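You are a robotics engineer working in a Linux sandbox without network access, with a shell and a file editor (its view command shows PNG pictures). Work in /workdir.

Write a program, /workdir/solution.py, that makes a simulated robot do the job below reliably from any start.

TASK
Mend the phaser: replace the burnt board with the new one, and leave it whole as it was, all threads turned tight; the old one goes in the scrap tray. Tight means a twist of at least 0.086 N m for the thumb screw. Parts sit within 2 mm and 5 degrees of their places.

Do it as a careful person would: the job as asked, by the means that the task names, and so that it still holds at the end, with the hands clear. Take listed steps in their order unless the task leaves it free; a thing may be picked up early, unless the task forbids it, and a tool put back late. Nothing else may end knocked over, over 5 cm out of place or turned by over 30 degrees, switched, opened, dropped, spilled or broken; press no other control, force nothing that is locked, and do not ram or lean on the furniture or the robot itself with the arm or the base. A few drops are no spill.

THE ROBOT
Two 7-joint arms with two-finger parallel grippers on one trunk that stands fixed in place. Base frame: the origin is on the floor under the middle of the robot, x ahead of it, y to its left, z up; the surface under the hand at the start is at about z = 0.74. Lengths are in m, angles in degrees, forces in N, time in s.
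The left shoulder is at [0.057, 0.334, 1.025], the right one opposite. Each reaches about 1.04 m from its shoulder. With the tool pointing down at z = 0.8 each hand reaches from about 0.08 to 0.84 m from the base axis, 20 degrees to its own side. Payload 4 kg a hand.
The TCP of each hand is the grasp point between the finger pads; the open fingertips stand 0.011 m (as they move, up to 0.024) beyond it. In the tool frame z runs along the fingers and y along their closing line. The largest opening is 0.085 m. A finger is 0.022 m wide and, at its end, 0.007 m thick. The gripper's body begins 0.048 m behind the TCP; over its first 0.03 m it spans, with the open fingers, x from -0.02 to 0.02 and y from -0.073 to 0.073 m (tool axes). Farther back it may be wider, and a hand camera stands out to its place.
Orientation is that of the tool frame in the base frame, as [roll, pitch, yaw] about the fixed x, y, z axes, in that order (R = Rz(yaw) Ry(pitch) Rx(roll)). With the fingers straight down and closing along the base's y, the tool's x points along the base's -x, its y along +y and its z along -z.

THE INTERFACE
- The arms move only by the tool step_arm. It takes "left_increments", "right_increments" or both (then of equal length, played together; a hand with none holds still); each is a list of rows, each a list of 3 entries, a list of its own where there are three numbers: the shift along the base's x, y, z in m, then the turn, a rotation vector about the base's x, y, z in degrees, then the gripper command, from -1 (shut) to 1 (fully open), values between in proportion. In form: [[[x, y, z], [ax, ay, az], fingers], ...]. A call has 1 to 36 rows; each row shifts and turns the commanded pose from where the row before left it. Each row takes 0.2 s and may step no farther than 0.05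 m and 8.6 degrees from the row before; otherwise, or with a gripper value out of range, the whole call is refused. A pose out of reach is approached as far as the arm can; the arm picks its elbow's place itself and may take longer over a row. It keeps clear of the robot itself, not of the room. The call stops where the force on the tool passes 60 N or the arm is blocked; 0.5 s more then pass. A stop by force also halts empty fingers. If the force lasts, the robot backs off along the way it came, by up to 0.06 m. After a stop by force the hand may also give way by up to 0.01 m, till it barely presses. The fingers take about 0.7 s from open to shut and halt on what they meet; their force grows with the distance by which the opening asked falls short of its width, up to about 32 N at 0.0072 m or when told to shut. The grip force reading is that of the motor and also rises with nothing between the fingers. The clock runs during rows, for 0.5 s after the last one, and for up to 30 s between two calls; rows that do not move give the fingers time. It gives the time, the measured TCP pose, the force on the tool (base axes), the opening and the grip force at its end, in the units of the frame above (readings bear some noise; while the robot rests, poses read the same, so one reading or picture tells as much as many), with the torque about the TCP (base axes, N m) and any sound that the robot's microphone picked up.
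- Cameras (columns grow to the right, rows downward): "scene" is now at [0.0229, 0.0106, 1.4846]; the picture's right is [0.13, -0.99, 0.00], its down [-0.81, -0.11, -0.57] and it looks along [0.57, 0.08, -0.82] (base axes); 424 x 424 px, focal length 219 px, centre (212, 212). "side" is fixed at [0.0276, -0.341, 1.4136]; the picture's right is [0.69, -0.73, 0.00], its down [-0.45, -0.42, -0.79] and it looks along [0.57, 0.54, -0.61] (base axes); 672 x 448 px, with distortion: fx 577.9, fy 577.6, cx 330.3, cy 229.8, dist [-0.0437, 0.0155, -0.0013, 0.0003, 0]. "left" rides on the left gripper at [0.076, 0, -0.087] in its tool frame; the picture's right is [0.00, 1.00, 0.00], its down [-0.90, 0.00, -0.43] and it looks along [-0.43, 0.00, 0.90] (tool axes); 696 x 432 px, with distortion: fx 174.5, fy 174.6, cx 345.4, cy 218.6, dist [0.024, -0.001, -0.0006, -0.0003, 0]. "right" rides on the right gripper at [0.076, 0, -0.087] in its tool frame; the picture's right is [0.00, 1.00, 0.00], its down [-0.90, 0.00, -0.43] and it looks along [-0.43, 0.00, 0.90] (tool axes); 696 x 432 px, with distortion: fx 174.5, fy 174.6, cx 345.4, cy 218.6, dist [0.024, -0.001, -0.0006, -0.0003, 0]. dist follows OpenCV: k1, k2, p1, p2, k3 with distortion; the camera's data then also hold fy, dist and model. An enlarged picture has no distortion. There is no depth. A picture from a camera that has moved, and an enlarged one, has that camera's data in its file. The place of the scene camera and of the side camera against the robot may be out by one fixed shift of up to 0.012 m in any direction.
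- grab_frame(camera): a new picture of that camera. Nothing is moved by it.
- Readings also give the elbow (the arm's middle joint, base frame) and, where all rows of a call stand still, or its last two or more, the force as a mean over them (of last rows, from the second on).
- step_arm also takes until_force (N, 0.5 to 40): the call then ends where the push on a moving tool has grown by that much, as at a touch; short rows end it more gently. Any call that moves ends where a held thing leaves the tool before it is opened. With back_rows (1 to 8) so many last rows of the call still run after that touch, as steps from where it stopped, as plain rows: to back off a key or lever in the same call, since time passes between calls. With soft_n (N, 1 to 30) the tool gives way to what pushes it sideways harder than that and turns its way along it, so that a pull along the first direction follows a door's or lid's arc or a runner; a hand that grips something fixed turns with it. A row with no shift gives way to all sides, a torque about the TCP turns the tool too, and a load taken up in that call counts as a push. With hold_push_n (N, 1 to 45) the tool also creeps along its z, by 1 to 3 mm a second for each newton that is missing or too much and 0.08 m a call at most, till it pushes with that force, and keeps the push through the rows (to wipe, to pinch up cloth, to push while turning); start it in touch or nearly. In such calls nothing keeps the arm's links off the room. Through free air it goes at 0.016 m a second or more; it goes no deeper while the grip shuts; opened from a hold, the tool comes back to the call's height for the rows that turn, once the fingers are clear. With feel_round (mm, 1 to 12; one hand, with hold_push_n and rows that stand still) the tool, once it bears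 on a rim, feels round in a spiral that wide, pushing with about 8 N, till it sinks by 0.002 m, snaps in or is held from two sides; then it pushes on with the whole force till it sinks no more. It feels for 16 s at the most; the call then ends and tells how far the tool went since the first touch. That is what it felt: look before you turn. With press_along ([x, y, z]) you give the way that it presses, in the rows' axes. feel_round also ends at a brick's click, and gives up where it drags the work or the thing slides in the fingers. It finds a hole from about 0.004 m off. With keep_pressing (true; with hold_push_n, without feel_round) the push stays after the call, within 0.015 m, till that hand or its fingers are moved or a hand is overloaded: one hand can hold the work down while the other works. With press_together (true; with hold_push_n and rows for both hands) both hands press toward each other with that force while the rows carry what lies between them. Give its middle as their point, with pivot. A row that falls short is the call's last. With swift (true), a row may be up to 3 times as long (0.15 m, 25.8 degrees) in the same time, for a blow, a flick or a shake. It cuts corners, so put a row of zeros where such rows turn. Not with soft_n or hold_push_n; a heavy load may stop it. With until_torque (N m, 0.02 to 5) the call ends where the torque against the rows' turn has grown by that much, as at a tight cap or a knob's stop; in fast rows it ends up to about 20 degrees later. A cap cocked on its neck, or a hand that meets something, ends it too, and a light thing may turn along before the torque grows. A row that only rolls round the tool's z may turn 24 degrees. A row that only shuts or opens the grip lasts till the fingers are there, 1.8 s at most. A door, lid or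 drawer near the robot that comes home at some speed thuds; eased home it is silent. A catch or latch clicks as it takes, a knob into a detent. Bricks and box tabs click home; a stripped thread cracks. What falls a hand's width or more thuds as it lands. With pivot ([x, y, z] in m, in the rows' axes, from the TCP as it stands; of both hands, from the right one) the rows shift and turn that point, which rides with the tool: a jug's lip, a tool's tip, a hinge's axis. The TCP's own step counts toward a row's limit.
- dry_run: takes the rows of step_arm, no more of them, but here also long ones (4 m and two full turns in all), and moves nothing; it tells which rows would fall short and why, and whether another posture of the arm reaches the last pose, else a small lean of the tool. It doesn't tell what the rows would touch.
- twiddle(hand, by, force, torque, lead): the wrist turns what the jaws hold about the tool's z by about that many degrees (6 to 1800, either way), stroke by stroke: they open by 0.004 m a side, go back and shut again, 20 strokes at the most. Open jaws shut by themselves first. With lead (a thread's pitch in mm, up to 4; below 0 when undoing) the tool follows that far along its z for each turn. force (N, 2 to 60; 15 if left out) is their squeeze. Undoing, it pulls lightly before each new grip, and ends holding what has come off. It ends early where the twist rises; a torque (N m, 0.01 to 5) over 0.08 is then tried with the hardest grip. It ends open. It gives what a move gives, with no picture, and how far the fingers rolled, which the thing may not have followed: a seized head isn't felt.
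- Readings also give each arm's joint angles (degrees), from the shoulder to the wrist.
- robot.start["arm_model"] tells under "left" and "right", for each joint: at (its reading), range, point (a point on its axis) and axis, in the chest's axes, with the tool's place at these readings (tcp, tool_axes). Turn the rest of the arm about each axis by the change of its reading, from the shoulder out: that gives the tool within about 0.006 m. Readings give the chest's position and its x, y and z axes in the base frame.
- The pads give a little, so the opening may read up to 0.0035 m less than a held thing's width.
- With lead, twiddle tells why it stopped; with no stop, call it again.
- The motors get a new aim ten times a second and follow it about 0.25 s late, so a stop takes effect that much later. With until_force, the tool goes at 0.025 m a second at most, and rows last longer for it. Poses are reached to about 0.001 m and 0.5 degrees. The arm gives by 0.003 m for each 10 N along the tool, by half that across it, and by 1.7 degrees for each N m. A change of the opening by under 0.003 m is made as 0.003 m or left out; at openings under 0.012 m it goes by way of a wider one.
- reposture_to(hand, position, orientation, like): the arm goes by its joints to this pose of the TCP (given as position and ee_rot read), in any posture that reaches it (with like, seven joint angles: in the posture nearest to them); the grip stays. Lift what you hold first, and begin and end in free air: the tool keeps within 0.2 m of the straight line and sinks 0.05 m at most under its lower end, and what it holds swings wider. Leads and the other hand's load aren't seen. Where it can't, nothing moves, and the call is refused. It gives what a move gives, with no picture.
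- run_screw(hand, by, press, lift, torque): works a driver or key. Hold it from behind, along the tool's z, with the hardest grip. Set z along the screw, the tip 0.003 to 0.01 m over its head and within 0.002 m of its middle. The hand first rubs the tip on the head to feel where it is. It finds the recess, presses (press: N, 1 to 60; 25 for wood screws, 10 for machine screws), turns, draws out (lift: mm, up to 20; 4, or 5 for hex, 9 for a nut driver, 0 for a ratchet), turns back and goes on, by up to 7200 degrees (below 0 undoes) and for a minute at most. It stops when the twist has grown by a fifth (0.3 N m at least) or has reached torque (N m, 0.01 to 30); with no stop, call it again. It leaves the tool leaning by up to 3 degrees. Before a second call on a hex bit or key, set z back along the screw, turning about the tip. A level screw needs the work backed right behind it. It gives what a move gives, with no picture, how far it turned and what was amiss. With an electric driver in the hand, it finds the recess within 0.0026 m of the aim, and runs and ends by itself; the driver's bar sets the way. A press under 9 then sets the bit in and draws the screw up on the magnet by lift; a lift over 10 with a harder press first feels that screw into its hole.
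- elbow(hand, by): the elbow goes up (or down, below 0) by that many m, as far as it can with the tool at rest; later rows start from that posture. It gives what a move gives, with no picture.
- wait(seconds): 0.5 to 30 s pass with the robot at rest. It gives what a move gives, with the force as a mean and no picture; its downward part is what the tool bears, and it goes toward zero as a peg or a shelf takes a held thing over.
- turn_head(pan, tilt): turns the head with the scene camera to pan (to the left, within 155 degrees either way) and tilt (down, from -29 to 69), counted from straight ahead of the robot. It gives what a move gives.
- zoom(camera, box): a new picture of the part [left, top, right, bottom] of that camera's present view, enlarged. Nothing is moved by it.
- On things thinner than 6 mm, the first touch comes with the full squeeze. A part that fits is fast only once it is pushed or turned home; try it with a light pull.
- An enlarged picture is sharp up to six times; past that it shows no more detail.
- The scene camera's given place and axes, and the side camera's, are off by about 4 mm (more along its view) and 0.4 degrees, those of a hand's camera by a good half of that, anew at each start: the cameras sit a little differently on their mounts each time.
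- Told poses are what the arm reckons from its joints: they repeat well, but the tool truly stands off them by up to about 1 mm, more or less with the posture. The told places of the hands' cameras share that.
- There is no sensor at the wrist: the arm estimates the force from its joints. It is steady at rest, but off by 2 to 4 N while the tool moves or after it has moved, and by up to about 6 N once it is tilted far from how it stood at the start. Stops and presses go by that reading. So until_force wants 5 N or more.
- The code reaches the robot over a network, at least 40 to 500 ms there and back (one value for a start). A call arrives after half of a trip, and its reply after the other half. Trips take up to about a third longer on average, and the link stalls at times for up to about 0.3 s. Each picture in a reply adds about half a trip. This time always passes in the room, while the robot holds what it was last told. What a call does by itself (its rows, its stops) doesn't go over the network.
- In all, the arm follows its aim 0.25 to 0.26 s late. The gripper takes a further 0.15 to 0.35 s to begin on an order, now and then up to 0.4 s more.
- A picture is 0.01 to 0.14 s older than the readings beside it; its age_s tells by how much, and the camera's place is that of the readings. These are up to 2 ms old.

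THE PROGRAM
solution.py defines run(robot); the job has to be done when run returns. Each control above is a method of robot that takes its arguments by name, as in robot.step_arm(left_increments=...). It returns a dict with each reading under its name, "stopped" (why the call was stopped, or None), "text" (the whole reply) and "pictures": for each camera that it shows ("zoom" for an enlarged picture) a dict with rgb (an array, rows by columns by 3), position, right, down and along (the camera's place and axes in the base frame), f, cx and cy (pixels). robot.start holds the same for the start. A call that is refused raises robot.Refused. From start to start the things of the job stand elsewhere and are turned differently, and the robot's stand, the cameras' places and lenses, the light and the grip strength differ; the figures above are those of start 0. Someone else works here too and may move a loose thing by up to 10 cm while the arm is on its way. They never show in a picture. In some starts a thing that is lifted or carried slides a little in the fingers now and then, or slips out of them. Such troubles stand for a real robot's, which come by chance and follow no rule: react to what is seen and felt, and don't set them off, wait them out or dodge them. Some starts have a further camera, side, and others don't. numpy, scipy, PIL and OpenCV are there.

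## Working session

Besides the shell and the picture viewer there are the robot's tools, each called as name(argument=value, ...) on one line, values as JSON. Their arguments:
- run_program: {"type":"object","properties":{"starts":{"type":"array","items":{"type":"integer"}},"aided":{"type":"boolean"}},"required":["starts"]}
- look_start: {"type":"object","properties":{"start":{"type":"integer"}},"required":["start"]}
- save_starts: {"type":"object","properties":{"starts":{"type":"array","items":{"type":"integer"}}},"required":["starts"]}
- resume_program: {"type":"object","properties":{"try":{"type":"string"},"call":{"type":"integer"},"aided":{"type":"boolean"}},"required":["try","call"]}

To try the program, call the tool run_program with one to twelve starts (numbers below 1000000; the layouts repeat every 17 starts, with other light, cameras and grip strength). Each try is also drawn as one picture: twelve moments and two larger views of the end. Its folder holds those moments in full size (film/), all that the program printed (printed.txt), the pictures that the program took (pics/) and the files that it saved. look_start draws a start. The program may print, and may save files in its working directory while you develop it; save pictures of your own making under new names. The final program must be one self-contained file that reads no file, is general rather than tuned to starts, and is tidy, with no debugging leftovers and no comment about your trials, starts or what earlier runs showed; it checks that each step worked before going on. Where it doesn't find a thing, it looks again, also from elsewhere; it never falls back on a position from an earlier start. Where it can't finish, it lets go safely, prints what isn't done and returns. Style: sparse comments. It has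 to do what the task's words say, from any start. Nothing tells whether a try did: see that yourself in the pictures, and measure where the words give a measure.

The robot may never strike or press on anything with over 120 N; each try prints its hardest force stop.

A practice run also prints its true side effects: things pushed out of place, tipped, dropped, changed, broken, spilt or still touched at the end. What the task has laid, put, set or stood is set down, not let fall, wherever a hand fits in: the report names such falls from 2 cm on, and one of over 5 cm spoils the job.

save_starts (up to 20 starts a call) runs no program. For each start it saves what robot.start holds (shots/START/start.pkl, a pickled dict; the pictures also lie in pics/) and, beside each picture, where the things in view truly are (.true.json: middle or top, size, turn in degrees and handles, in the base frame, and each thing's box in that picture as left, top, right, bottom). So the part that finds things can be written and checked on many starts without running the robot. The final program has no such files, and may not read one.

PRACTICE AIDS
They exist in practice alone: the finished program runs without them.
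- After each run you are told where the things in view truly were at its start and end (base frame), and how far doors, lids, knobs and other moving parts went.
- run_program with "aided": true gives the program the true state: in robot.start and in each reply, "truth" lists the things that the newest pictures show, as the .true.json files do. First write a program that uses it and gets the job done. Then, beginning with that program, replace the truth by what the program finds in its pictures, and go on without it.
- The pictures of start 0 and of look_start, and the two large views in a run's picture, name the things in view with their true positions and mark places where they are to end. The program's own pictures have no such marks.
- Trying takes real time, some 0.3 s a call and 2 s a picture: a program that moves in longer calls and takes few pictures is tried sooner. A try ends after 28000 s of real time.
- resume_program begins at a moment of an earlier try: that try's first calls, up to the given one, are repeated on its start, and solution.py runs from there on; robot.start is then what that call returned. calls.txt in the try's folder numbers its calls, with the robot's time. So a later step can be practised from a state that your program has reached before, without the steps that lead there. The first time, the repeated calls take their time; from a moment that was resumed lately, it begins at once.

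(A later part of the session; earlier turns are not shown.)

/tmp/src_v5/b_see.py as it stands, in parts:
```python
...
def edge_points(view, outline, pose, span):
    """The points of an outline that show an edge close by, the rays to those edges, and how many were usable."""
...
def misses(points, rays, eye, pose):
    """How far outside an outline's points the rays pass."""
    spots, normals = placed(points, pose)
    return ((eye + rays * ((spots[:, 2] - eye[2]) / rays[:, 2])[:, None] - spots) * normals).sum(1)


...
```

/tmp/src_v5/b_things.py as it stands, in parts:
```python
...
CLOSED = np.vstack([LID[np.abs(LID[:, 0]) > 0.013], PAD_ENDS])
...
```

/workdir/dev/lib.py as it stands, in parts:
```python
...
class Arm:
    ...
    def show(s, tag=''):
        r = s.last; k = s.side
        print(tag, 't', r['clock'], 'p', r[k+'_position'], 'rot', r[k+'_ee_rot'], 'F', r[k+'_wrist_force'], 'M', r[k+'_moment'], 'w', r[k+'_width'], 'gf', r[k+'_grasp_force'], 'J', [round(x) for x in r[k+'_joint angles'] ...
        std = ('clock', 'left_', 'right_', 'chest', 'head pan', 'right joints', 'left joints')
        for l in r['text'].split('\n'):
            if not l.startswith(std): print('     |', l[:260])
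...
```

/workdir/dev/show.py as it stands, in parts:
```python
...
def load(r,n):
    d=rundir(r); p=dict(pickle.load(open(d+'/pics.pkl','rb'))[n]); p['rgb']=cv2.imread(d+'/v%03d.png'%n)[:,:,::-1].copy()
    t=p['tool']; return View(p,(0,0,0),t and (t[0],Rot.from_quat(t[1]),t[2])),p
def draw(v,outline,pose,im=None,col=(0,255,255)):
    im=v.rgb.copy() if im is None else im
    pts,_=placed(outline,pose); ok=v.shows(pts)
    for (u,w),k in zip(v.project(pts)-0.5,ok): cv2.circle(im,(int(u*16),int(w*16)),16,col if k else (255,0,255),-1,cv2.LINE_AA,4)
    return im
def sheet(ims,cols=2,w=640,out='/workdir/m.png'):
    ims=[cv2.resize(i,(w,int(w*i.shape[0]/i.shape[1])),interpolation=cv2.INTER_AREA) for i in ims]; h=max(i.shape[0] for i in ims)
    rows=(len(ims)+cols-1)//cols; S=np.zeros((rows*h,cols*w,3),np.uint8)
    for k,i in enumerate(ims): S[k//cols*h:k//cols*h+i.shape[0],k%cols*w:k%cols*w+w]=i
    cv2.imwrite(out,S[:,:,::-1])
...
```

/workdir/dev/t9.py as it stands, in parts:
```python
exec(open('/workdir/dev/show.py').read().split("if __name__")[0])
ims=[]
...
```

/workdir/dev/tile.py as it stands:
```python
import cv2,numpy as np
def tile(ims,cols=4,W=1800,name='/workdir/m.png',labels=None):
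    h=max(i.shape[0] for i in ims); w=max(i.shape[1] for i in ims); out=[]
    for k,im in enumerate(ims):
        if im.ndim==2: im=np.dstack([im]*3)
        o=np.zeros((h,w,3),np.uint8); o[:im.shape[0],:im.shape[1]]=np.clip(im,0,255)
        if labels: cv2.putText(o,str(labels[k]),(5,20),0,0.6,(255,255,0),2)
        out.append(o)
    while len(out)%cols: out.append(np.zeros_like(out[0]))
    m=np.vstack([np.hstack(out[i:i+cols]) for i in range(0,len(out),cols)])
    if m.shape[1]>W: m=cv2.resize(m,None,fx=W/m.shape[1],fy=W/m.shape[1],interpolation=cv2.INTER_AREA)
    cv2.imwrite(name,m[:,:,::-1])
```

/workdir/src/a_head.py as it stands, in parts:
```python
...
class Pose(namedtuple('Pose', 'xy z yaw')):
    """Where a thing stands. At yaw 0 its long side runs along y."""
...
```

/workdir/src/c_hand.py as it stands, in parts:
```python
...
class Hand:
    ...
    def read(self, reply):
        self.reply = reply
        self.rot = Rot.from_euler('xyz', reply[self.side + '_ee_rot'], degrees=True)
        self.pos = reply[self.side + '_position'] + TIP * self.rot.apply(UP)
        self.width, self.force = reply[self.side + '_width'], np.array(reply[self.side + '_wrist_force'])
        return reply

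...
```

```bash
cd /workdir; python dev/show.py c2 070_start87 2 3 5 6; grep -h "fit v.* 118" -A0 runs/0{45,66,70}_start*/log.txt | head -0; for d in runs/045_* runs/066_* runs/070_*; do echo $d $(grep -h "camera_error" $d/log.txt | sed -E 's/.*\(<[-0-9.]+ [-0-9.]+ ([0-9.]+) y[-0-9.]+> <[-0-9.]+ [-0-9.]+ ([0-9.]+) y.*-> (.*)/\1 \2 \3/') $(grep -c both_sides $d/log.txt); done
```

```text
runs/045_start62 811.1 811.7 [-0.0012 -0.0006 -0.0001] 813.4 813.7 [0.0004 -0.0006 0.0021] 2
runs/045_start63 817.9 818.1 [-0.0013 0.0006 0.0065] 808.3 808.7 [0.0024 -0.0014 -0.0030] 2
runs/045_start64 815.4 815.2 [0.0016 -0.0006 0.0038] 809.9 810.1 [0.0024 -0.0034 -0.0014] 2
runs/045_start65 810.5 810.0 [0.0019 -0.0013 -0.0012] 814.6 814.3 [-0.0028 -0.0039 0.0030] 2
runs/045_start66 811.7 811.2 [0.0012 -0.0020 0.0000] 813.2 812.8 [-0.0041 0.0013 0.0015] 2
runs/045_start67 815.4 815.0 [0.0016 0.0008 0.0037] 813.2 812.8 [-0.0010 0.0013 0.0015] 2
runs/045_start68 810.4 810.4 [0.0018 0.0008 -0.0011] 813.9 813.6 [-0.0028 0.0002 0.0022] 2
runs/045_start69 811.3 811.2 [0.0005 0.0003 -0.0003] 812.2 811.7 [0.0002 -0.0004 0.0004] 5
runs/045_start70 815.1 814.4 [-0.0025 0.0010 0.0032] 810.1 809.9 [-0.0001 -0.0044 -0.0014] 5
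runs/045_start71 811.1 811.1 [-0.0001 -0.0007 -0.0004] 813.5 813.1 [-0.0022 -0.0003 0.0018] 2
runs/045_start72 813.9 813.5 [-0.0004 -0.0007 0.0022] 809.8 809.1 [-0.0013 -0.0033 -0.0021] 2
runs/045_start73 810.4 809.3 [0.0010 -0.0010 -0.0016] 812.8 812.1 [0.0015 -0.0002 0.0010] 2
runs/066_start74 814.0 813.8 [-0.0007 0.0012 0.0024] 816.0 815.6 [-0.0045 -0.0004 0.0043] 2
runs/066_start75 809.8 810.0 [0.0029 -0.0006 -0.0016] 815.1 815.2 [-0.0034 -0.0009 0.0036] 2
runs/066_start76 816.9 816.7 [-0.0036 0.0007 0.0053] 806.9 806.9 [0.0016 -0.0015 -0.0046] 2
runs/066_start77 813.4 814.1 [0.0019 0.0018 0.0023] 815.5 815.7 [-0.0001 0.0002 0.0041] 2
runs/066_start78 808.8 808.7 [0.0013 0.0011 -0.0028] 809.5 809.3 [-0.0020 0.0012 -0.0021] 2
runs/066_start79 814.9 815.2 [-0.0002 0.0041 0.0035] 811.6 811.5 [0.0016 -0.0016 0.0001] 3
runs/066_start80 807.0 806.3 [0.0003 -0.0002 -0.0048] 811.9 811.6 [0.0000 -0.0006 0.0003] 3
runs/066_start81 817.4 817.2 [-0.0006 -0.0020 0.0058] 813.4 813.1 [-0.0012 0.0019 0.0018] 2
runs/066_start82 815.0 815.0 [-0.0026 -0.0019 0.0035] 808.2 808.5 [0.0020 -0.0008 -0.0031] 2
runs/066_start83 811.7 810.8 [-0.0018 0.0001 -0.0002] 816.2 815.6 [0.0005 -0.0009 0.0044] 2
runs/066_start84 812.6 813.1 [0.0001 0.0007 0.0014] 811.2 811.4 [0.0012 -0.0009 -0.0003] 2
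runs/066_start85 811.7 811.9 [-0.0048 0.0009 0.0003] 808.3 808.6 [-0.0007 -0.0008 -0.0030] 2
runs/070_start86 815.1 814.9 [-0.0015 0.0002 0.0035] 813.7 813.1 [-0.0031 -0.0015 0.0019] 2
runs/070_start87 812.7 813.0 [-0.0003 0.0008 0.0014] 5
runs/070_start88 808.9 808.4 [0.0011 -0.0012 -0.0028] 814.3 814.0 [-0.0002 -0.0028 0.0026] 3
runs/070_start89 811.5 811.3 [0.0004 -0.0003 -0.0001] 811.3 811.1 [0.0013 -0.0013 -0.0003] 2
runs/070_start90 812.2 813.1 [0.0028 0.0001 0.0010] 812.5 812.5 [-0.0017 -0.0003 0.0010] 4
runs/070_start91 812.2 812.4 [-0.0004 -0.0002 0.0008] 809.8 809.8 [-0.0010 -0.0007 -0.0017] 2
runs/070_start92 809.3 809.6 [0.0005 -0.0017 -0.0020] 812.5 812.9 [-0.0016 -0.0013 0.0012] 2
runs/070_start93 815.8 815.7 [-0.0013 0.0015 0.0042] 812.1 811.6 [-0.0006 0.0022 0.0004] 2
runs/070_start94 811.3 810.3 [-0.0015 -0.0017 -0.0007] 812.9 813.5 [0.0003 0.0035 0.0017] 2
runs/070_start95 814.5 813.9 [-0.0005 -0.0004 0.0027] 815.7 815.7 [0.0012 0.0003 0.0043] 2
runs/070_start96 811.8 811.6 [-0.0008 0.0003 0.0002] 813.4 813.6 [0.0002 0.0000 0.0020] 2
runs/070_start98 811.7 811.6 [-0.0000 -0.0005 0.0002] 813.1 812.8 [0.0007 0.0011 0.0014] 2
```

View /workdir/m.png

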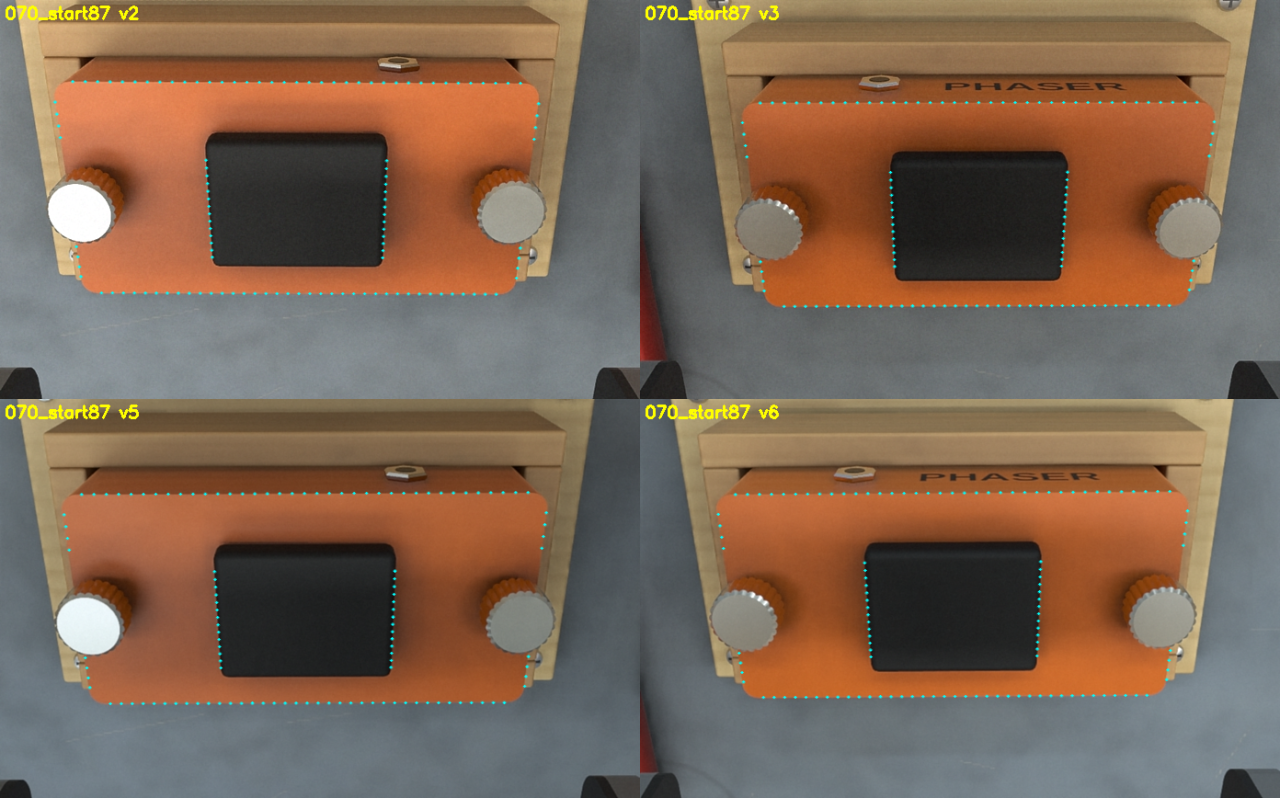

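```bash
cd /workdir; cat dev/show.py; cat dev/build.py | head -80; ls dev; grep -c "both_sides" runs/045_start69/log.txt; grep -h -A12 "calibrate  R" runs/045_start69/log.txt | cut -c1-150 | head -30
```

```text
# show.py RUN n n n ... : views with their fits
import sys,pickle,glob; sys.path.insert(0,'/workdir/dev')
from tile import *
for f in ('a_head','b_see','b_things'): exec(open(f'/workdir/src/{f}.py').read())
np.set_printoptions(precision=2,suppress=True,linewidth=200)
def rundir(r): return glob.glob('/workdir/runs/'+r)[0] if glob.glob('/workdir/runs/'+r) else glob.glob('/workdir/runs/'+r+'*')[0]
def load(r,n):
    d=rundir(r); p=dict(pickle.load(open(d+'/pics.pkl','rb'))[n]); p['rgb']=cv2.imread(d+'/v%03d.png'%n)[:,:,::-1].copy()
    t=p['tool']; return View(p,(0,0,0),t and (t[0],Rot.from_quat(t[1]),t[2])),p
def draw(v,outline,pose,im=None,col=(0,255,255)):
    im=v.rgb.copy() if im is None else im
    pts,_=placed(outline,pose); ok=v.shows(pts)
    for (u,w),k in zip(v.project(pts)-0.5,ok): cv2.circle(im,(int(u*16),int(w*16)),16,col if k else (255,0,255),-1,cv2.LINE_AA,4)
    return im
def sheet(ims,cols=2,w=640,out='/workdir/m.png'):
    ims=[cv2.resize(i,(w,int(w*i.shape[0]/i.shape[1])),interpolation=cv2.INTER_AREA) for i in ims]; h=max(i.shape[0] for i in ims)
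    rows=(len(ims)+cols-1)//cols; S=np.zeros((rows*h,cols*w,3),np.uint8)
    for k,i in enumerate(ims): S[k//cols*h:k//cols*h+i.shape[0],k%cols*w:k%cols*w+w]=i
    cv2.imwrite(out,S[:,:,::-1])
if __name__=='__main__':
    ims=[]; r=None; cols=2
    for a in sys.argv[1:]:
        if a.startswith('c'): cols=int(a[1:]); continue
        if '_' in a: r=a; continue
        v,p=load(r,int(a)); im=v.rgb.copy()
        for o,g,f,q in p['fits']: draw(v,o,Pose(*f),im)
        cv2.putText(im,'%s v%s'%(r,a),(5,20),0,0.6,(255,255,0),2); ims.append(im)
    sheet(ims,cols,1280//cols)
# build.py [final] | [resume RUN STEP] [stop N] [extra FILE]
import sys,pickle,glob
a=sys.argv[1:]; s=''.join(open(f'/workdir/src/{f}.py').read() for f in ('a_head','b_see','b_things','c_hand','d_job'))
if 'final' not in a:
    s+=open('/workdir/dev/trace.py').read()
    if 'resume' in a:
        i=a.index('resume'); d=glob.glob('/workdir/runs/'+a[i+1]+'*')[0]; r=pickle.load(open(d+'/saved.pkl','rb'))[int(a[i+2])]
        s+='RESUME = %r\n'%r; print('resume',d.split('/')[-1],'call',r['calls'])
    if 'stop' in a: s+='STOP = %s\n'%a[a.index('stop')+1]
    if 'extra' in a: s+=open(a[a.index('extra')+1]).read()
open('/workdir/solution.py','w').write(s); compile(s,'solution.py','exec')
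SH.pkl
build.py
burnt.pkl
data1.py
dg.py
ed.py
last.py
lg.sh
lib.py
lr.sh
mk.sh
mkdrop.sh
mksurvey.sh
pr.sh
show.py
t1.py
t10.py
t2.py
t3.py
t4.py
t5.py
t6.py
t7.py
t8.py
t9.py
tile.py
trace.py
tt.sh
vl.py
x.py
x_brace.py
x_drop.py
x_ins.py
x_lost.py
x_survey.py
5
   30 #20   calibrate  R
   30 #20    both_sides  R <650.8 -60.0 811.5 y0.0> 0.085 0
   47 #27    -> (v5 v6)
   47 #27    spot v5 pedal <650.8 -60.0 811.5 y0.0> 0.04 -> <649.6 -60.0 811.5 y-0.0>
   47 #27    fit v5 118 <649.2 -59.8 812.2 y-0.0> q0.83 from <649.6 -60.0 811.5 y-0.0>
   47 #27    spot v6 pedal <650.8 -60.0 811.5 y0.0> 0.04 -> <649.0 -58.8 811.5 y-0.0>
   47 #27    fit v6 118 <649.7 -59.0 811.7 y-0.2> q0.78 from <649.0 -58.8 811.5 y-0.0>
   47 #27    camera_error (v5 v6)  (<649.2 -59.8 812.2 y-0.0> <649.7 -59.0 811.7 y-0.2>) 0.8115 -> [0.0002 -0.0004 0.0004]
   47 #27    locate  R pedal <650.8 -60.0 811.5 y0.0>
   50 #29     spot v7 pedal <650.8 -60.0 811.5 y0.0> 0.04 -> <649.0 -59.4 811.5 y-0.0>
   50 #29     fit v7 118 <649.6 -59.3 811.5 y-0.2> q0.69 from <649.0 -59.4 811.5 y-0.0>
   50 #29    -> <649.6 -59.3 811.5 y-0.2>
   50 #29   -> <649.6 -59.3 807.5 y-0.2>
```

```bash
cd /workdir; cat > /tmp/t87.py <<'E'
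import sys; sys.argv=['x']; 
exec(open('/workdir/dev/show.py').read().split("if __name__")[0])
ims=[]
for n in (2,3,5,6):
    v,p=load('070_start87',n); o,g,f,q=p['fits'][0]; pose=Pose(*f)
    print(n,'tool',p['tool'][0],Rot.from_quat(p['tool'][1]).as_euler('xyz',degrees=True),'cam',v.position*1000)
    pts,rays,c=edge_points(v,CLOSED,pose,0.001); m=1000*misses(pts,rays,v.position,pose)
    for name,sel in (('x+',pts[:,3]>0),('x-',pts[:,3]<0),('y+',(pts[:,4]>0)&(pts[:,2]==0)),('y-',(pts[:,4]<0)&(pts[:,2]==0)),('pad+',(pts[:,4]>0)&(pts[:,2]>0)),('pad-',(pts[:,4]<0)&(pts[:,2]>0))):
        print('  ',name,np.round(m[sel][::max(1,sel.sum()//12)],2))
    im=draw(v,o,pose); ims.append(im)
sheet(ims[2:],1,1200)
E
python /tmp/t87.py
```

```text
2 tool [ 0.55 -0.06  0.91] [-179.9    0.     0.2] cam [622.8 -65.  997.4]
   x+ [-0.03  0.06  0.01  0.02  0.01  0.01  0.01  0.02  0.04  0.07  0.05  0.02 -0.01  0.02  0.01  0.01  0.02]
   x- [-0.03 -0.05  0.06  0.03  0.03  0.05 -0.01 -0.01  0.04  0.06  0.1   0.1   0.09]
   y+ [ 0.01  0.01 -0.01  0.03  0.09  0.   -0.02  0.  ]
   y- [-0.13 -0.09 -0.14 -0.11 -0.11 -0.1  -0.03 -0.02]
   pad+ [-0.03 -0.02 -0.03 -0.02 -0.02 -0.02 -0.04 -0.02 -0.03 -0.04 -0.02 -0.05 -0.03]
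   pad- [-0.    0.02 -0.    0.02  0.07  0.02 -0.   -0.01  0.01  0.07  0.    0.05  0.07]
3 tool [ 0.55 -0.07  0.91] [179.8   0.1 179.9] cam [471.7 -65.5 997.2]
   x+ [-0.02  0.01  0.02  0.12  0.13  0.09  0.11  0.11  0.1   0.01  0.04 -0.    0.03 -0.01  0.05  0.04 -0.05]
   x- [ 0.02  0.02  0.01  0.03  0.02  0.01  0.05  0.09  0.02  0.03 -0.   -0.07]
   y+ [-0.01 -0.07 -0.04 -0.05 -0.05 -0.11 -0.08 -0.12]
   y- [-0.06 -0.1  -0.08 -0.09 -0.03 -0.08  0.01 -0.03]
   pad+ [ 0.   -0.04 -0.   -0.03 -0.01 -0.   -0.01 -0.07 -0.02 -0.01 -0.02 -0.04 -0.01 -0.05]
   pad- [-0.08 -0.05 -0.04 -0.07 -0.02 -0.03 -0.05 -0.03 -0.04 -0.   -0.   -0.04 -0.02 -0.02]
5 tool [ 0.55 -0.06  0.91] [-179.7   -0.2    0.1] cam [624.95 -59.37 997.63]
   x+ [-0.03 -0.02 -0.01  0.   -0.02 -0.06 -0.07 -0.01  0.    0.01  0.   -0.01 -0.   -0.07 -0.07 -0.04  0.01 -0.  ]
   x- [-0.27 -0.13 -0.11 -0.15 -0.14 -0.13 -0.14 -0.11 -0.   -0.05  0.01 -0.02 -0.   -0.04  0.02  0.02]
   y+ [0.23 0.25 0.26 0.28 0.37 0.38 0.37]
   y- [-0.28 -0.23  0.09  0.06  0.11  0.12]
   pad+ [ 0.01  0.02  0.03  0.03  0.02  0.03  0.01  0.02  0.01  0.01  0.01 -0.    0.05]
   pad- [-0.03  0.    0.01  0.07  0.03  0.05  0.08  0.04  0.04  0.1   0.05  0.08  0.11]
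6 tool [ 0.55 -0.06  0.91] [-179.9    0.   179.8] cam [473.85 -59.27 997.43]
   x+ [ 0.05  0.1   0.14  0.09  0.03 -0.04  0.04 -0.01 -0.01 -0.06 -0.11 -0.1  -0.11 -0.11 -0.15]
   x- [ 0.03  0.02  0.03  0.02 -0.02 -0.04  0.01 -0.02 -0.08 -0.   -0.01 -0.05]
   y+ [ 0.01 -0.02 -0.07 -0.04 -0.24 -0.25 -0.29]
   y- [0.27 0.28 0.29 0.27 0.25 0.28]
   pad+ [ 0.09  0.03  0.03  0.08  0.06  0.02  0.02  0.01  0.01 -0.02 -0.01 -0.06]
   pad- [-0.02 -0.01  0.01 -0.02 -0.06  0.01 -0.   -0.    0.03  0.02  0.02  0.01  0.01  0.02]
```

View /workdir/m.png

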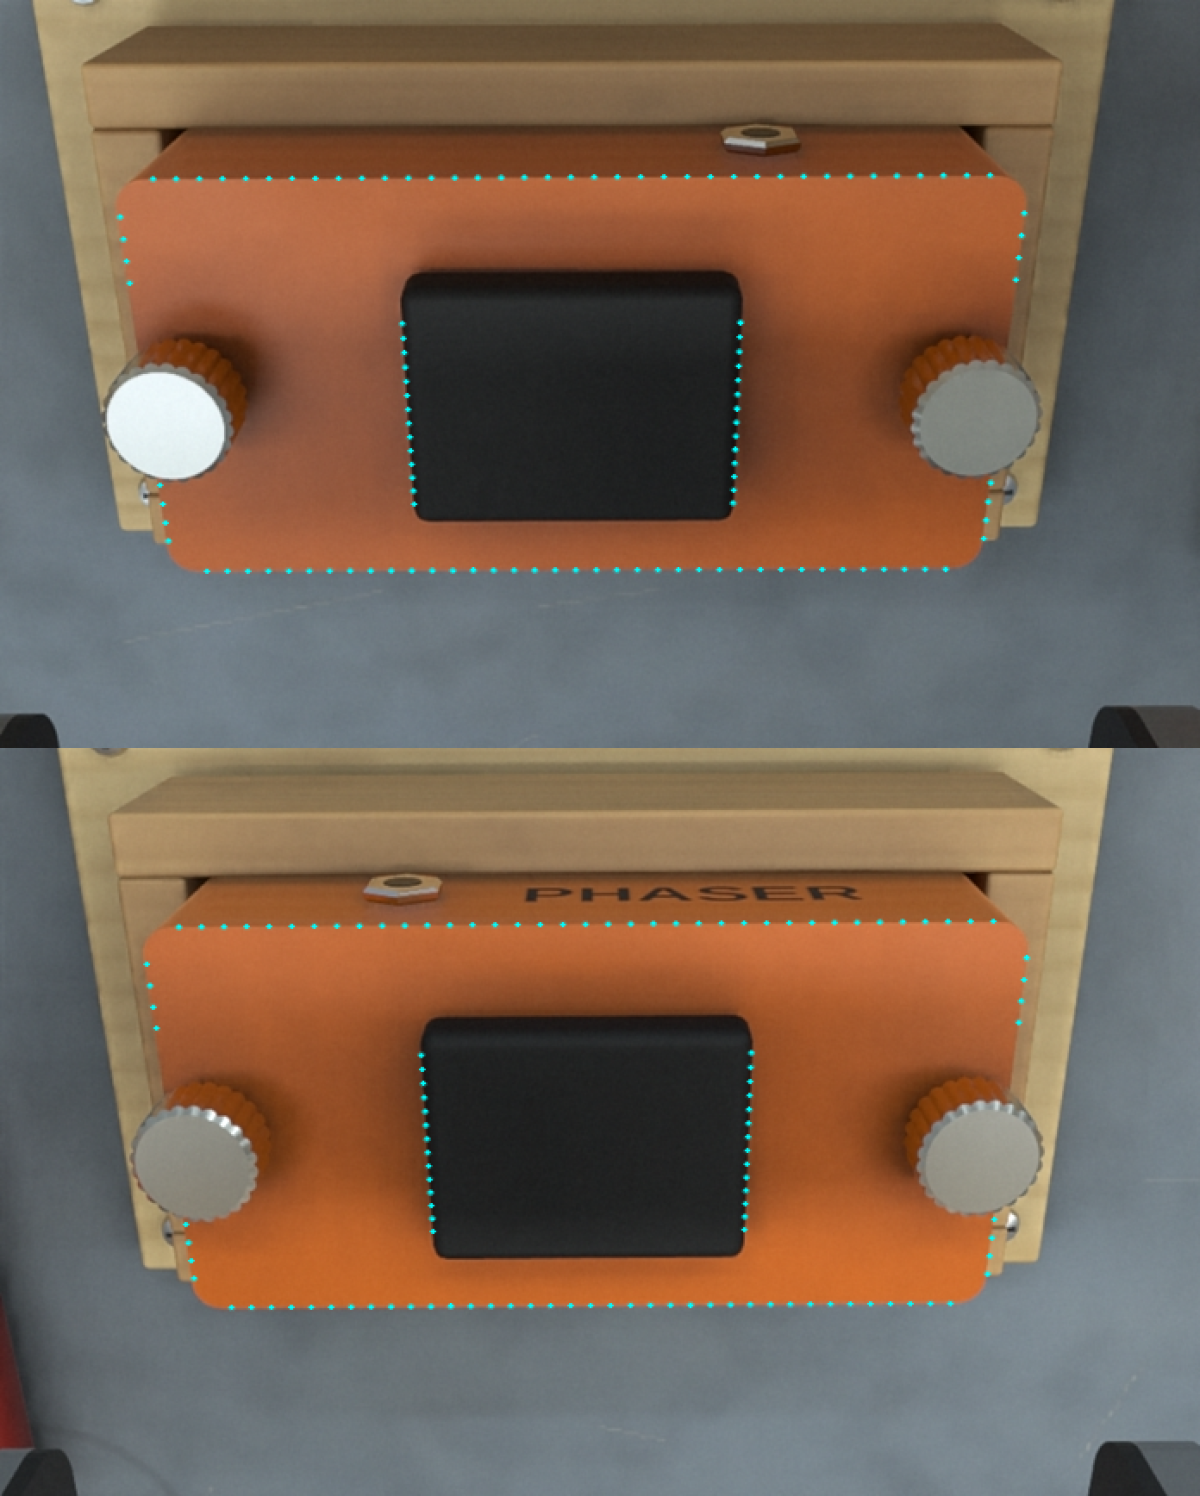

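```bash
cd /workdir; cat dev/lg.sh; awk '/STEP 2/,0' runs/070_start98/log.txt | cut -c1-200 | head -120
```

```text
#!/bin/bash
# lg.sh RUN [from-step] : short log
awk -v s="${2:-0}" '/=== STEP/{split($0,a,"STEP "); on=(a[2]+0>=s)} on' /workdir/runs/$1/log.txt | grep -v -E '   T v|spot v|-> True$|^ *[0-9]+ #[0-9]+ +-> (<|v)|(see_head|check_grip|locate|pick_plate|brace|see_case|strokes) ' | sed -e 's/stopped in row [0-9]* ([a-z]* hand): the force on the tool chang.*/STOP/' -e "s/{'until_force': \([0-9]*\)}/uf\1/" -e 's/  */ /g' | cut -c1-${3:-210}
  221 #71  === STEP 2 undoing the left screw
  221 #71  undo_screw  1
  221 #71   see_head  L <649.3 142.8 811.5 y0.2> [-0.0000 -0.0000]
  227 #74    home r [-83, 9, -86, 104, 10, 75, 175]
  231 #76    head v11 <649.1 142.8 811.5 y0.2> from <649.3 142.8 811.5 y0.2>
  231 #76   -> <649.1 142.8 811.5 y0.2>
  231 #76   pick  L thumb screw <649.1 142.8 811.5 y0.2> 0 [-0.0000 -0.0000]
  235 #79    * l {'until_force': 8} [649.  142.6 812.9] [180.0, -0.2, -180.0] F [0.8, -0.5, -1.1] w 0.0269 
  236 #80    settled [-0.2 -0.1 -0.6] lean [-0. -0.] yaw 0.0 J [-5, 67, -63, 61, 56, 80, 133]
  237 #81   -> True
  237 #81   strokes  L 8 -1
  340 #90   * l {'hand': 'left', 'by': -720, 'lead': -0.7} [650.2 142.9 822.1] [179.6, 0.0, 169.9] F [1.3, 0.4, -1.1] w 0.0166 fingers rolled: -260.0 | strokes: 2 | stopped: it has come off its thread
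  348 #92   park_screw  L 1
  348 #92    carry_to  L screw block 0.022 0 0.045
  350 #94     spot v12 screw block <604.3 -80.2 758.0 y0.1> 0.04 -> <603.7 -79.3 758.0 y0.0>
  350 #94     fit v12 280 <604.5 -79.0 758.0 y-0.2> q0.80 from <604.9 -79.3 758.0 y-0.7>
  350 #94    -> <604.5 -57.0 758.0 y0.0>
  350 #94    check_grip  L
  350 #95     head v13 <602.2 -57.3 804.3 y0.0> from <604.1 -58.2 804.3 y0.0>
  350 #95    -> True
  350 #95    insert  L <604.5 -57.0 758.0 y0.0> 0.009 0.0045
  357 #100     settled [-0.2  0.2 -0.2] lean [ 0.4 -0.1] yaw 0.0 J [20, 73, -57, 46, 54, 80, 122]
  359 #101     * l {'until_force': 6} [604.4 -58.1 767.9] [179.6, 0.0, -179.8] F [0.4, -0.7, -0.7] w 0.0163 stopped in row 7 (left hand): the force on the tool changed 
  361 #102     * l {'until_force': 6} [604.4 -58.1 767.9] [179.6, 0.0, -179.8] F [0.2, -0.3, -0.6] w 0.0163 stopped in row 4 (left hand): the force on the tool changed 
  361 #102     over goal thum 5.4
  366 #107     settled [ 0.6 -0.6 -0.4] lean [0.4 0. ] yaw 0.2 J [20, 73, -58, 45, 55, 81, 123]
  369 #108     * l {'until_force': 6} [605.6 -58.4 757.9] [179.7, 0.0, -179.8] F [1.0, -1.1, 0.3] w 0.0163 
  369 #108     over goal thum -4.6
  369 #108    -> False
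  369 #108    carry_to  L screw block 0.022 0 0.045
  371 #110     spot v14 screw block <604.5 -79.0 758.0 y-0.2> 0.04 -> <602.2 -79.6 758.0 y1.1>
  371 #110     fit v14 280 <603.0 -85.5 758.0 y1.0> q0.48 from <603.3 -88.6 758.0 y1.1>
  371 #111     spot v15 screw block <604.5 -79.0 758.0 y-0.2> 0.14 -> <602.9 -79.4 758.0 y0.9>
  373 #113     spot v16 screw block <602.9 -79.4 758.0 y0.9> 0.04 -> <602.6 -79.6 758.0 y1.0>
  373 #113     fit v16 280 <603.2 -79.1 758.0 y1.0> q0.79 from <603.7 -79.6 758.0 y0.3>
  373 #113    -> <602.9 -57.1 758.0 y0.0>
  373 #113    check_grip  L
  373 #114     head v17 <602.2 -57.7 812.8 y0.0> from <602.3 -57.5 812.8 y0.0>
  373 #114    -> True
  373 #114    insert  L <602.9 -57.1 758.0 y0.0> 0.009 0.0045
  380 #119     settled [-0.3  0.9 -0.1] lean [ 0.4 -0. ] yaw 0.0 J [19, 73, -58, 47, 55, 81, 122]
  382 #120     * l {'until_force': 6} [602.6 -57.2 768.2] [179.6, 0.0, 179.8] F [-0.2, 1.1, 0.9] w 0.0163 stopped in row 6 (left hand): the force on the tool changed 
  384 #121     * l {'until_force': 6} [602.7 -57.2 768.2] [179.6, 0.0, 179.8] F [0.0, 0.9, 0.7] w 0.0163 stopped in row 4 (left hand): the force on the tool changed 
  384 #121     over goal thum 5.6
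  389 #126     settled [ 0.   0.6 -0.4] lean [ 0.4 -0. ] yaw -0.2 J [19, 73, -57, 46, 55, 81, 123]
  391 #127     * l {'until_force': 6} [603.9 -57.7 757.9] [179.7, 0.0, 179.8] F [-1.0, -0.7, 1.0] w 0.0163 
  391 #127     over goal thum -4.7
  391 #127    -> False
  391 #127    carry_to  L screw block 0.022 0 0.045
  393 #129     spot v18 screw block <603.2 -79.1 758.0 y1.0> 0.04 -> <600.8 -79.5 758.0 y2.6>
  393 #129     fit v18 280 <602.0 -91.1 758.0 y2.6> q0.42 from <601.9 -88.5 758.0 y2.6>
  393 #130     spot v19 screw block <603.2 -79.1 758.0 y1.0> 0.14 -> <601.5 -79.4 758.0 y2.4>
  396 #132     spot v20 screw block <601.5 -79.4 758.0 y2.4> 0.04 -> <600.8 -79.6 758.0 y2.6>
  396 #132     fit v20 280 <602.0 -90.6 758.0 y2.6> q0.43 from <601.9 -87.4 758.0 y2.6>
  396 #133     spot v21 screw block <601.5 -79.4 758.0 y2.4> 0.14 -> <601.5 -79.5 758.0 y2.5>
  398 #135     spot v22 screw block <601.5 -79.5 758.0 y2.5> 0.04 -> <601.0 -79.4 758.0 y2.5>
  398 #135     fit v22 280 <602.2 -91.0 758.0 y2.6> q0.39 from <602.1 -88.4 758.0 y2.5>
  398 #136     spot v23 screw block <601.5 -79.5 758.0 y2.5> 0.14 -> <601.7 -79.4 758.0 y2.3>
  400 #138     spot v24 screw block <601.7 -79.4 758.0 y2.3> 0.04 -> <601.0 -79.7 758.0 y2.6>
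  400 #138     fit v24 280 <601.8 -84.7 758.0 y2.6> q0.47 from <602.1 -87.6 758.0 y2.6>
  400 #139     spot v25 screw block <601.7 -79.4 758.0 y2.3> 0.14 -> <601.8 -79.7 758.0 y2.7>
  402 #141     spot v26 screw block <601.8 -79.7 758.0 y2.7> 0.04 -> <600.9 -79.4 758.0 y2.6>
  402 #141     fit v26 280 <601.2 -73.6 758.0 y2.6> q0.51 from <600.9 -70.4 758.0 y2.6>
  402 #141    -> <600.2 -51.7 758.0 y0.0>
  402 #141    check_grip  L
  402 #142     head v27 <600.0 -57.4 842.9 y0.0> from <600.6 -57.6 842.9 y0.0>
  402 #142    -> True
  402 #142    insert  L <600.2 -51.7 758.0 y0.0> 0.009 0.0045
  410 #147     settled [-0.1 -0.  -0.3] lean [ 0.4 -0. ] yaw 0.0 J [19, 72, -57, 48, 54, 80, 122]
  412 #148     * l {'until_force': 6} [600.4 -53.1 768.1] [179.6, 0.0, -179.7] F [1.2, -0.2, 0.9] w 0.0163 stopped in row 7 (left hand): the force on the tool changed 
  413 #149     * l {'until_force': 6} [600.4 -52.9 768.1] [179.5, 0.0, -179.7] F [1.0, 0.1, 1.0] w 0.0163 stopped in row 4 (left hand): the force on the tool changed 
  413 #149     over goal thum 4.7
  416 #151     settled [ 0.1  0.2 -0.5] lean [0.5 0. ] yaw 0.3 J [19, 72, -56, 48, 54, 80, 122]
  417 #152     * l {'until_force': 6} [601.7 -52.8 768.1] [179.6, 0.0, -179.7] F [0.7, -1.2, 1.2] w 0.0163 stopped in row 6 (left hand): the force on the tool changed 
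  419 #153     * l {'until_force': 6} [601.7 -52.6 768.1] [179.5, 0.0, -179.7] F [0.6, -0.5, 1.2] w 0.0163 stopped in row 4 (left hand): the force on the tool changed 
  419 #153     over goal thum 4.7
  424 #158     settled [ 0.1  0.3 -0.3] lean [0.5 0. ] yaw 0.3 J [19, 72, -56, 49, 53, 79, 122]
  426 #159     * l {'until_force': 6} [599.2 -52.7 768. ] [179.6, 0.0, -179.7] F [0.7, 0.7, 0.0] w 0.0163 stopped in row 7 (left hand): the force on the tool changed 
  428 #160     * l {'until_force': 6} [599.2 -52.7 768. ] [179.6, 0.0, -179.7] F [0.5, 0.8, -0.1] w 0.0163 stopped in row 4 (left hand): the force on the tool changed 
  428 #160     over goal thum 4.6
  430 #162     settled [ 0.1  0.1 -0.6] lean [0.4 0. ] yaw 0.3 J [19, 72, -55, 49, 53, 79, 122]
  432 #163     * l {'until_force': 6} [600.3 -51.9 767.9] [179.6, 0.0, -179.7] F [0.7, 1.2, -0.7] w 0.0163 stopped in row 7 (left hand): the force on the tool changed 
  434 #164     * l {'until_force': 6} [600.3 -52.  767.9] [179.6, 0.0, -179.7] F [0.6, 0.9, -0.7] w 0.0163 stopped in row 4 (left hand): the force on the tool changed 
  434 #164     over goal thum 4.5
  438 #168     settled [-0.  -0.1 -0.3] lean [0.4 0. ] yaw 0.3 J [19, 72, -55, 48, 52, 79, 122]
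  440 #169     * l {'until_force': 6} [599.7 -54.1 768. ] [179.6, 0.0, -179.7] F [0.3, 0.2, 0.7] w 0.0163 stopped in row 7 (left hand): the force on the tool changed 
  442 #170     * l {'until_force': 6} [599.8 -54.1 768. ] [179.6, 0.0, -179.7] F [0.5, 0.0, 0.5] w 0.0163 stopped in row 4 (left hand): the force on the tool changed 
  442 #170     over goal thum 4.6
  447 #175     settled [ 0.4  0.6 -0.5] lean [0.4 0. ] yaw 0.3 J [19, 71, -54, 48, 52, 79, 123]
  449 #176     * l {'until_force': 6} [602.1 -52.4 767.9] [179.6, 0.0, -179.7] F [1.1, -0.8, 0.4] w 0.0163 stopped in row 7 (left hand): the force on the tool changed 
  451 #177     * l {'until_force': 6} [602.2 -52.5 767.9] [179.6, 0.0, -179.7] F [0.9, -0.7, 0.4] w 0.0163 stopped in row 4 (left hand): the force on the tool changed 
  451 #177     over goal thum 4.5
  453 #179     settled [ 0.1  0.1 -0.3] lean [0.4 0. ] yaw 0.3 J [19, 71, -54, 49, 52, 78, 122]
  455 #180     * l {'until_force': 6} [598.7 -52.9 768.1] [179.6, 0.0, -179.7] F [1.8, -1.4, -1.0] w 0.0163 stopped in row 8 (left hand): the force on the tool changed 
  457 #181     * l {'until_force': 6} [598.9 -53.  768.1] [179.6, 0.0, -179.7] F [1.7, -1.6, -0.9] w 0.0163 stopped in row 4 (left hand): the force on the tool changed 
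  457 #181     over goal thum 4.7
  461 #185     settled [ 0.2  0.1 -0.7] lean [0.4 0. ] yaw 0.3 J [19, 71, -54, 49, 51, 78, 122]
  463 #186     * l {'until_force': 6} [600.8 -51.1 767.9] [179.6, 0.0, -179.7] F [2.0, -1.4, 0.1] w 0.0163 stopped in row 7 (left hand): the force on the tool changed 
  465 #187     * l {'until_force': 6} [600.9 -51.  767.9] [179.5, 0.0, -179.7] F [2.1, -1.1, 0.6] w 0.0163 stopped in row 4 (left hand): the force on the tool changed 
  465 #187     over goal thum 4.5
  470 #192     settled [0.5 0.5 0. ] lean [0.5 0. ] yaw 0.3 J [20, 71, -53, 48, 51, 79, 123]
  472 #193     * l {'until_force': 6} [600.3 -54.4 768. ] [179.6, 0.0, -179.7] F [1.1, -0.6, -0.4] w 0.0163 stopped in row 8 (left hand): the force on the tool changed 
  474 #194     * l {'until_force': 6} [600.4 -54.4 768. ] [179.6, 0.0, -179.7] F [1.4, -0.5, -0.4] w 0.0163 stopped in row 4 (left hand): the force on the tool changed 
  474 #194     over goal thum 4.6
  475 #195    -> False
  475 #195  <run_path>.Stuck: a thumb screw doesn't go into the block
  475 #195  withdraw 
  478 #197   * l {'until_force': 6} [600.5 -54.4 768.1] [179.6, 0.0, -179.7] F [1.9, -0.6, -0.3] w 0.0163 stopped in row 7 (left hand): the force on the tool changed 
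  480 #198   * l {'until_force': 6} [600.5 -54.3 768.1] [179.6, 0.0, -179.8] F [1.6, -0.5, -0.4] w 0.0163 stopped in row 4 (left hand): the force on the tool changed 
  486 #201   home l [-77, 28, -101, 104, 28, 83, 150]
```

```bash
cd /workdir; python dev/show.py c2 070_start98 12 13 14 17 18 27; for d in runs/070_*; do echo $d; awk '/STEP 1/,/STEP 3/' $d/log.txt | grep -E "over goal|head v.* 80[0-9]\.|until_force': 6" | cut -c1-130 | sed -E 's/ +/ /g; s/\{.until_force.: 6\}//; s/\[-?1[78][0-9.]+, [-0-9.]+, [-0-9.]+\]//; s/stopped.*/S/' | tr '\n' '|' ; echo; done
```

```text
runs/070_start86
 180 #65 head v10 <595.0 -239.2 802.8 y0.0> from <594.7 -239.8 802.8 y0.0>| 185 #68 * r  [ 604.4 -252.5 759.4]  F [-1.0, 1.3, -0.4] w 0.0168 S| 186 #69 * r  [ 604.6 -252.4 759.4]  F [-1.0, 1.0, -0.5] w 0.0168 S| 186 #69 over goal thum -0.1| 317 #97 head v13 <606.3 -207.5 802.6 y0.0> from <604.2 -207.5 802.6 y0.0>| 325 #103 * r  [ 604. -207.4 757.7]  F [-1.7, -0.2, -0.2] w 0.0168 S| 326 #104 * r  [ 604.1 -207.3 757.7]  F [-1.7, -0.4, -0.2] w 0.0168 S| 326 #104 over goal thum 0.6|
runs/070_start87

runs/070_start88
 192 #62 head v10 <557.1 -209.5 803.7 y0.0> from <557.5 -209.7 803.7 y0.0>| 203 #68 * r  [ 555.5 -202.8 759. ]  F [-0.2, -0.1, 1.0] w 0.0168 S| 204 #69 * r  [ 555.6 -202.7 759. ]  F [0.2, 0.3, 1.5] w 0.0168 S| 204 #69 over goal thum -1.5| 337 #96 head v13 <555.6 -158.6 804.6 y0.0> from <555.0 -158.5 804.6 y0.0>| 348 #102 * r  [ 555.4 -158.9 758.9]  F [1.6, -0.3, 1.5] w 0.0168 S| 350 #103 * r  [ 555.5 -158.8 758.9]  F [1.2, 0.8, 0.9] w 0.0168 S| 350 #103 over goal thum -0.3|
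runs/070_start89
 182 #62 head v10 <652.5 -256.6 802.8 y0.0> from <652.6 -256.6 802.8 y0.0>| 190 #68 * r  [ 655.4 -251.4 758.1]  F [0.8, -0.2, 1.6] w 0.0167 S| 191 #69 * r  [ 655.4 -251.4 758.1]  F [-0.9, -0.8, 6.2] w 0.0167 | 192 #70 over goal thum -2.0| 325 #97 head v13 <652.8 -207.1 805.6 y0.0> from <654.1 -207.0 805.6 y0.0>| 331 #101 * r  [ 655.1 -206.9 760. ]  F [1.9, 1.2, 1.7] w 0.0167 S| 332 #102 * r  [ 655.2 -206.8 759.9]  F [0.5, 0.9, 6.0] w 0.0167 | 333 #103 over goal thum -1.5|
runs/070_start90
 190 #65 head v10 <490.6 -199.6 802.6 y0.0> from <489.8 -199.6 802.6 y0.0>| 197 #68 * r  [ 505.6 -202.2 759.4]  F [-1.5, 1.1, 1.2] w 0.0168 S| 198 #69 * r  [ 505.7 -202.4 759.4]  F [-1.4, 0.3, 0.4] w 0.0168 S| 198 #69 over goal thum 0.5| 327 #96 head v13 <505.3 -158.2 804.3 y0.0> from <504.8 -158.5 804.3 y0.0>| 333 #99 * r  [ 505.8 -157.9 759.3]  F [-0.3, 0.2, 2.5] w 0.0168 S| 335 #100 * r  [ 505.9 -158.1 759.3]  F [0.5, -0.6, 2.4] w 0.0168 S| 335 #100 over goal thum -0.0|
runs/070_start91
 182 #65 head v10 <611.3 -153.0 803.1 y0.0> from <610.3 -153.1 803.1 y0.0>| 187 #68 * r  [ 604.8 -151.7 759.1]  F [-0.9, -0.7, 1.3] w 0.0168 S| 188 #69 * r  [ 604.9 -151.6 759.1]  F [-0.6, -1.3, 1.4] w 0.0168 S| 188 #69 over goal thum 0.4| 319 #98 head v13 <604.1 -108.4 805.2 y0.0> from <605.1 -108.0 805.2 y0.0>| 324 #101 * l  [ 605.9 -108.5 759.1]  F [-0.3, -0.4, 4.6] w 0.0168 | 325 #102 over goal thum -2.1|
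runs/070_start92
 186 #65 head v10 <510.0 -206.4 802.5 y0.0> from <509.6 -206.6 802.5 y0.0>| 193 #68 * r  [ 506.6 -201.9 759.4]  F [-0.9, 0.3, 2.3] w 0.0168 S| 194 #69 * r  [ 506.7 -202.2 759.4]  F [-0.2, -0.1, 1.4] w 0.0168 S| 194 #69 over goal thum -0.1| 319 #94 head v13 <506.0 -157.6 804.5 y0.0> from <505.3 -157.5 804.5 y0.0>| 328 #100 * r  [ 505.7 -158.2 759. ]  F [0.0, -0.6, 3.1] w 0.0168 S| 330 #101 * r  [ 505.6 -158.1 759. ]  F [-0.3, -0.6, 3.2] w 0.0168 S| 330 #101 over goal thum -0.1|
runs/070_start93
 197 #65 head v10 <504.5 -288.5 803.8 y0.0> from <503.8 -288.7 803.8 y0.0>| 206 #71 * r  [ 504.8 -302.5 758.7]  F [0.8, -0.7, 0.4] w 0.0168 S| 208 #72 * r  [ 504.9 -302.4 758.7]  F [0.4, -0.8, 0.7] w 0.0168 S| 208 #72 over goal thum -0.4| 334 #100 head v13 <503.9 -257.1 802.5 y0.0> from <504.4 -257.5 802.5 y0.0>| 344 #106 * r  [ 504.6 -257.4 759.6]  F [-0.9, -1.3, 0.7] w 0.0168 S| 346 #107 * r  [ 504.6 -257.3 759.6]  F [-0.9, -1.6, -0.3] w 0.0168 S| 346 #107 over goal thum -1.1|
runs/070_start94
 205 #70 * r  [ 655. -301.2 759.3]  F [-1.0, -0.6, 2.9] w 0.0168 S| 207 #71 * r  [ 655. -301.2 759.3]  F [-0.6, -0.7, 2.4] w 0.0168 S| 207 #71 over goal thum 0.3| 343 #99 head v14 <655.7 -257.4 802.3 y0.0> from <655.3 -257.5 802.3 y0.0>| 353 #105 * r  [ 656.1 -256.9 759.8]  F [-0.5, -1.3, 2.8] w 0.0168 S| 355 #106 * r  [ 656.3 -256.8 759.8]  F [-0.4, -1.5, 2.8] w 0.0168 S| 355 #106 over goal thum 0.3|
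runs/070_start95
 195 #65 head v10 <647.1 -238.7 803.7 y0.0> from <647.9 -238.3 803.7 y0.0>| 201 #68 * r  [ 654.1 -251. 758.7]  F [-2.6, -0.4, 4.8] w 0.0168 | 202 #69 over goal thum -2.2| 339 #97 head v13 <653.5 -208.0 802.9 y0.0> from <654.5 -207.4 802.9 y0.0>| 349 #103 * r  [ 654.9 -206.9 759.2]  F [-3.2, -0.4, 4.1] w 0.0165 | 350 #104 over goal thum -1.9|
runs/070_start96
 180 #65 head v10 <511.8 -243.9 803.8 y0.0> from <511.3 -243.8 803.8 y0.0>| 186 #68 * r  [ 506.5 -251.8 758.7]  F [0.3, 3.0, 3.5] w 0.0164 S| 187 #69 * r  [ 506.6 -251.8 758.7]  F [0.7, 2.9, 3.4] w 0.0164 S| 187 #69 over goal thum -0.7| 311 #97 head v13 <507.0 -207.9 802.2 y0.0> from <506.3 -207.6 802.2 y0.0>| 317 #100 * r  [ 506.3 -206.9 759. ]  F [0.8, 1.3, 3.0] w 0.0168 S| 319 #101 * r  [ 506.5 -206.9 759. ]  F [0.4, 1.3, 2.7] w 0.0168 S| 319 #101 over goal thum -0.2|
runs/070_start98
 208 #62 head v10 <598.9 -112.9 803.2 y0.0> from <599.5 -112.4 803.2 y0.0>| 217 #68 * r  [ 604.6 -101.5 759.6]  F [-0.2, 1.0, 3.4] w 0.0166 S| 218 #69 * r  [ 604.6 -101.4 759.6]  F [0.0, 0.9, 3.5] w 0.0166 S| 218 #69 over goal thum -1.1| 350 #95 head v13 <602.2 -57.3 804.3 y0.0> from <604.1 -58.2 804.3 y0.0>| 359 #101 * l  [604.4 -58.1 767.9]  F [0.4, -0.7, -0.7] w 0.0163 S| 361 #102 * l  [604.4 -58.1 767.9]  F [0.2, -0.3, -0.6] w 0.0163 S| 361 #102 over goal thum 5.4| 369 #108 * l  [605.6 -58.4 757.9]  F [1.0, -1.1, 0.3] w 0.0163 | 369 #108 over goal thum -4.6| 382 #120 * l  [602.6 -57.2 768.2]  F [-0.2, 1.1, 0.9] w 0.0163 S| 384 #121 * l  [602.7 -57.2 768.2]  F [0.0, 0.9, 0.7] w 0.0163 S| 384 #121 over goal thum 5.6| 391 #127 * l  [603.9 -57.7 757.9]  F [-1.0, -0.7, 1.0] w 0.0163 | 391 #127 over goal thum -4.7| 412 #148 * l  [600.4 -53.1 768.1]  F [1.2, -0.2, 0.9] w 0.0163 S| 413 #149 * l  [600.4 -52.9 768.1]  F [1.0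, 0.1, 1.0] w 0.0163 S| 413 #149 over goal thum 4.7| 417 #152 * l  [601.7 -52.8 768.1]  F [0.7, -1.2, 1.2] w 0.0163 S| 419 #153 * l  [601.7 -52.6 768.1]  F [0.6, -0.5, 1.2] w 0.0163 S| 419 #153 over goal thum 4.7| 426 #159 * l  [599.2 -52.7 768. ]  F [0.7, 0.7, 0.0] w 0.0163 S| 428 #160 * l  [599.2 -52.7 768. ]  F [0.5, 0.8, -0.1] w 0.0163 S| 428 #160 over goal thum 4.6| 432 #163 * l  [600.3 -51.9 767.9]  F [0.7, 1.2, -0.7] w 0.0163 S| 434 #164 * l  [600.3 -52. 767.9]  F [0.6, 0.9, -0.7] w 0.0163 S| 434 #164 over goal thum 4.5| 440 #169 * l  [599.7 -54.1 768. ]  F [0.3, 0.2, 0.7] w 0.0163 S| 442 #170 * l  [599.8 -54.1 768. ]  F [0.5, 0.0, 0.5] w 0.0163 S| 442 #170 over goal thum 4.6| 449 #176 * l  [602.1 -52.4 767.9]  F [1.1, -0.8, 0.4] w 0.0163 S| 451 #177 * l  [602.2 -52.5 767.9]  F [0.9, -0.7, 0.4] w 0.0163 S| 451 #177 over goal thum 4.5| 455 #180 * l  [598.7 -52.9 768.1]  F [1.8, -1.4, -1.0] w 0.0163 S| 457 #181 * l  [598.9 -53. 768.1]  F [1.7, -1.6, -0.9] w 0.0163 S| 457 #181 over goal thum 4.7| 463 #186 * l  [600.8 -51.1 767.9]  F [2.0, -1.4, 0.1] w 0.0163 S| 465 #187 * l  [600.9 -51. 767.9]  F [2.1, -1.1, 0.6] w 0.0163 S| 465 #187 over goal thum 4.5| 472 #193 * l  [600.3 -54.4 768. ]  F [1.1, -0.6, -0.4] w 0.0163 S| 474 #194 * l  [600.4 -54.4 768. ]  F [1.4, -0.5, -0.4] w 0.0163 S| 474 #194 over goal thum 4.6| 478 #197 * l  [600.5 -54.4 768.1]  F [1.9, -0.6, -0.3] w 0.0163 S| 480 #198 * l  [600.5 -54.3 768.1]  F [1.6, -0.5, -0.4] w 0.0163 S|
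```

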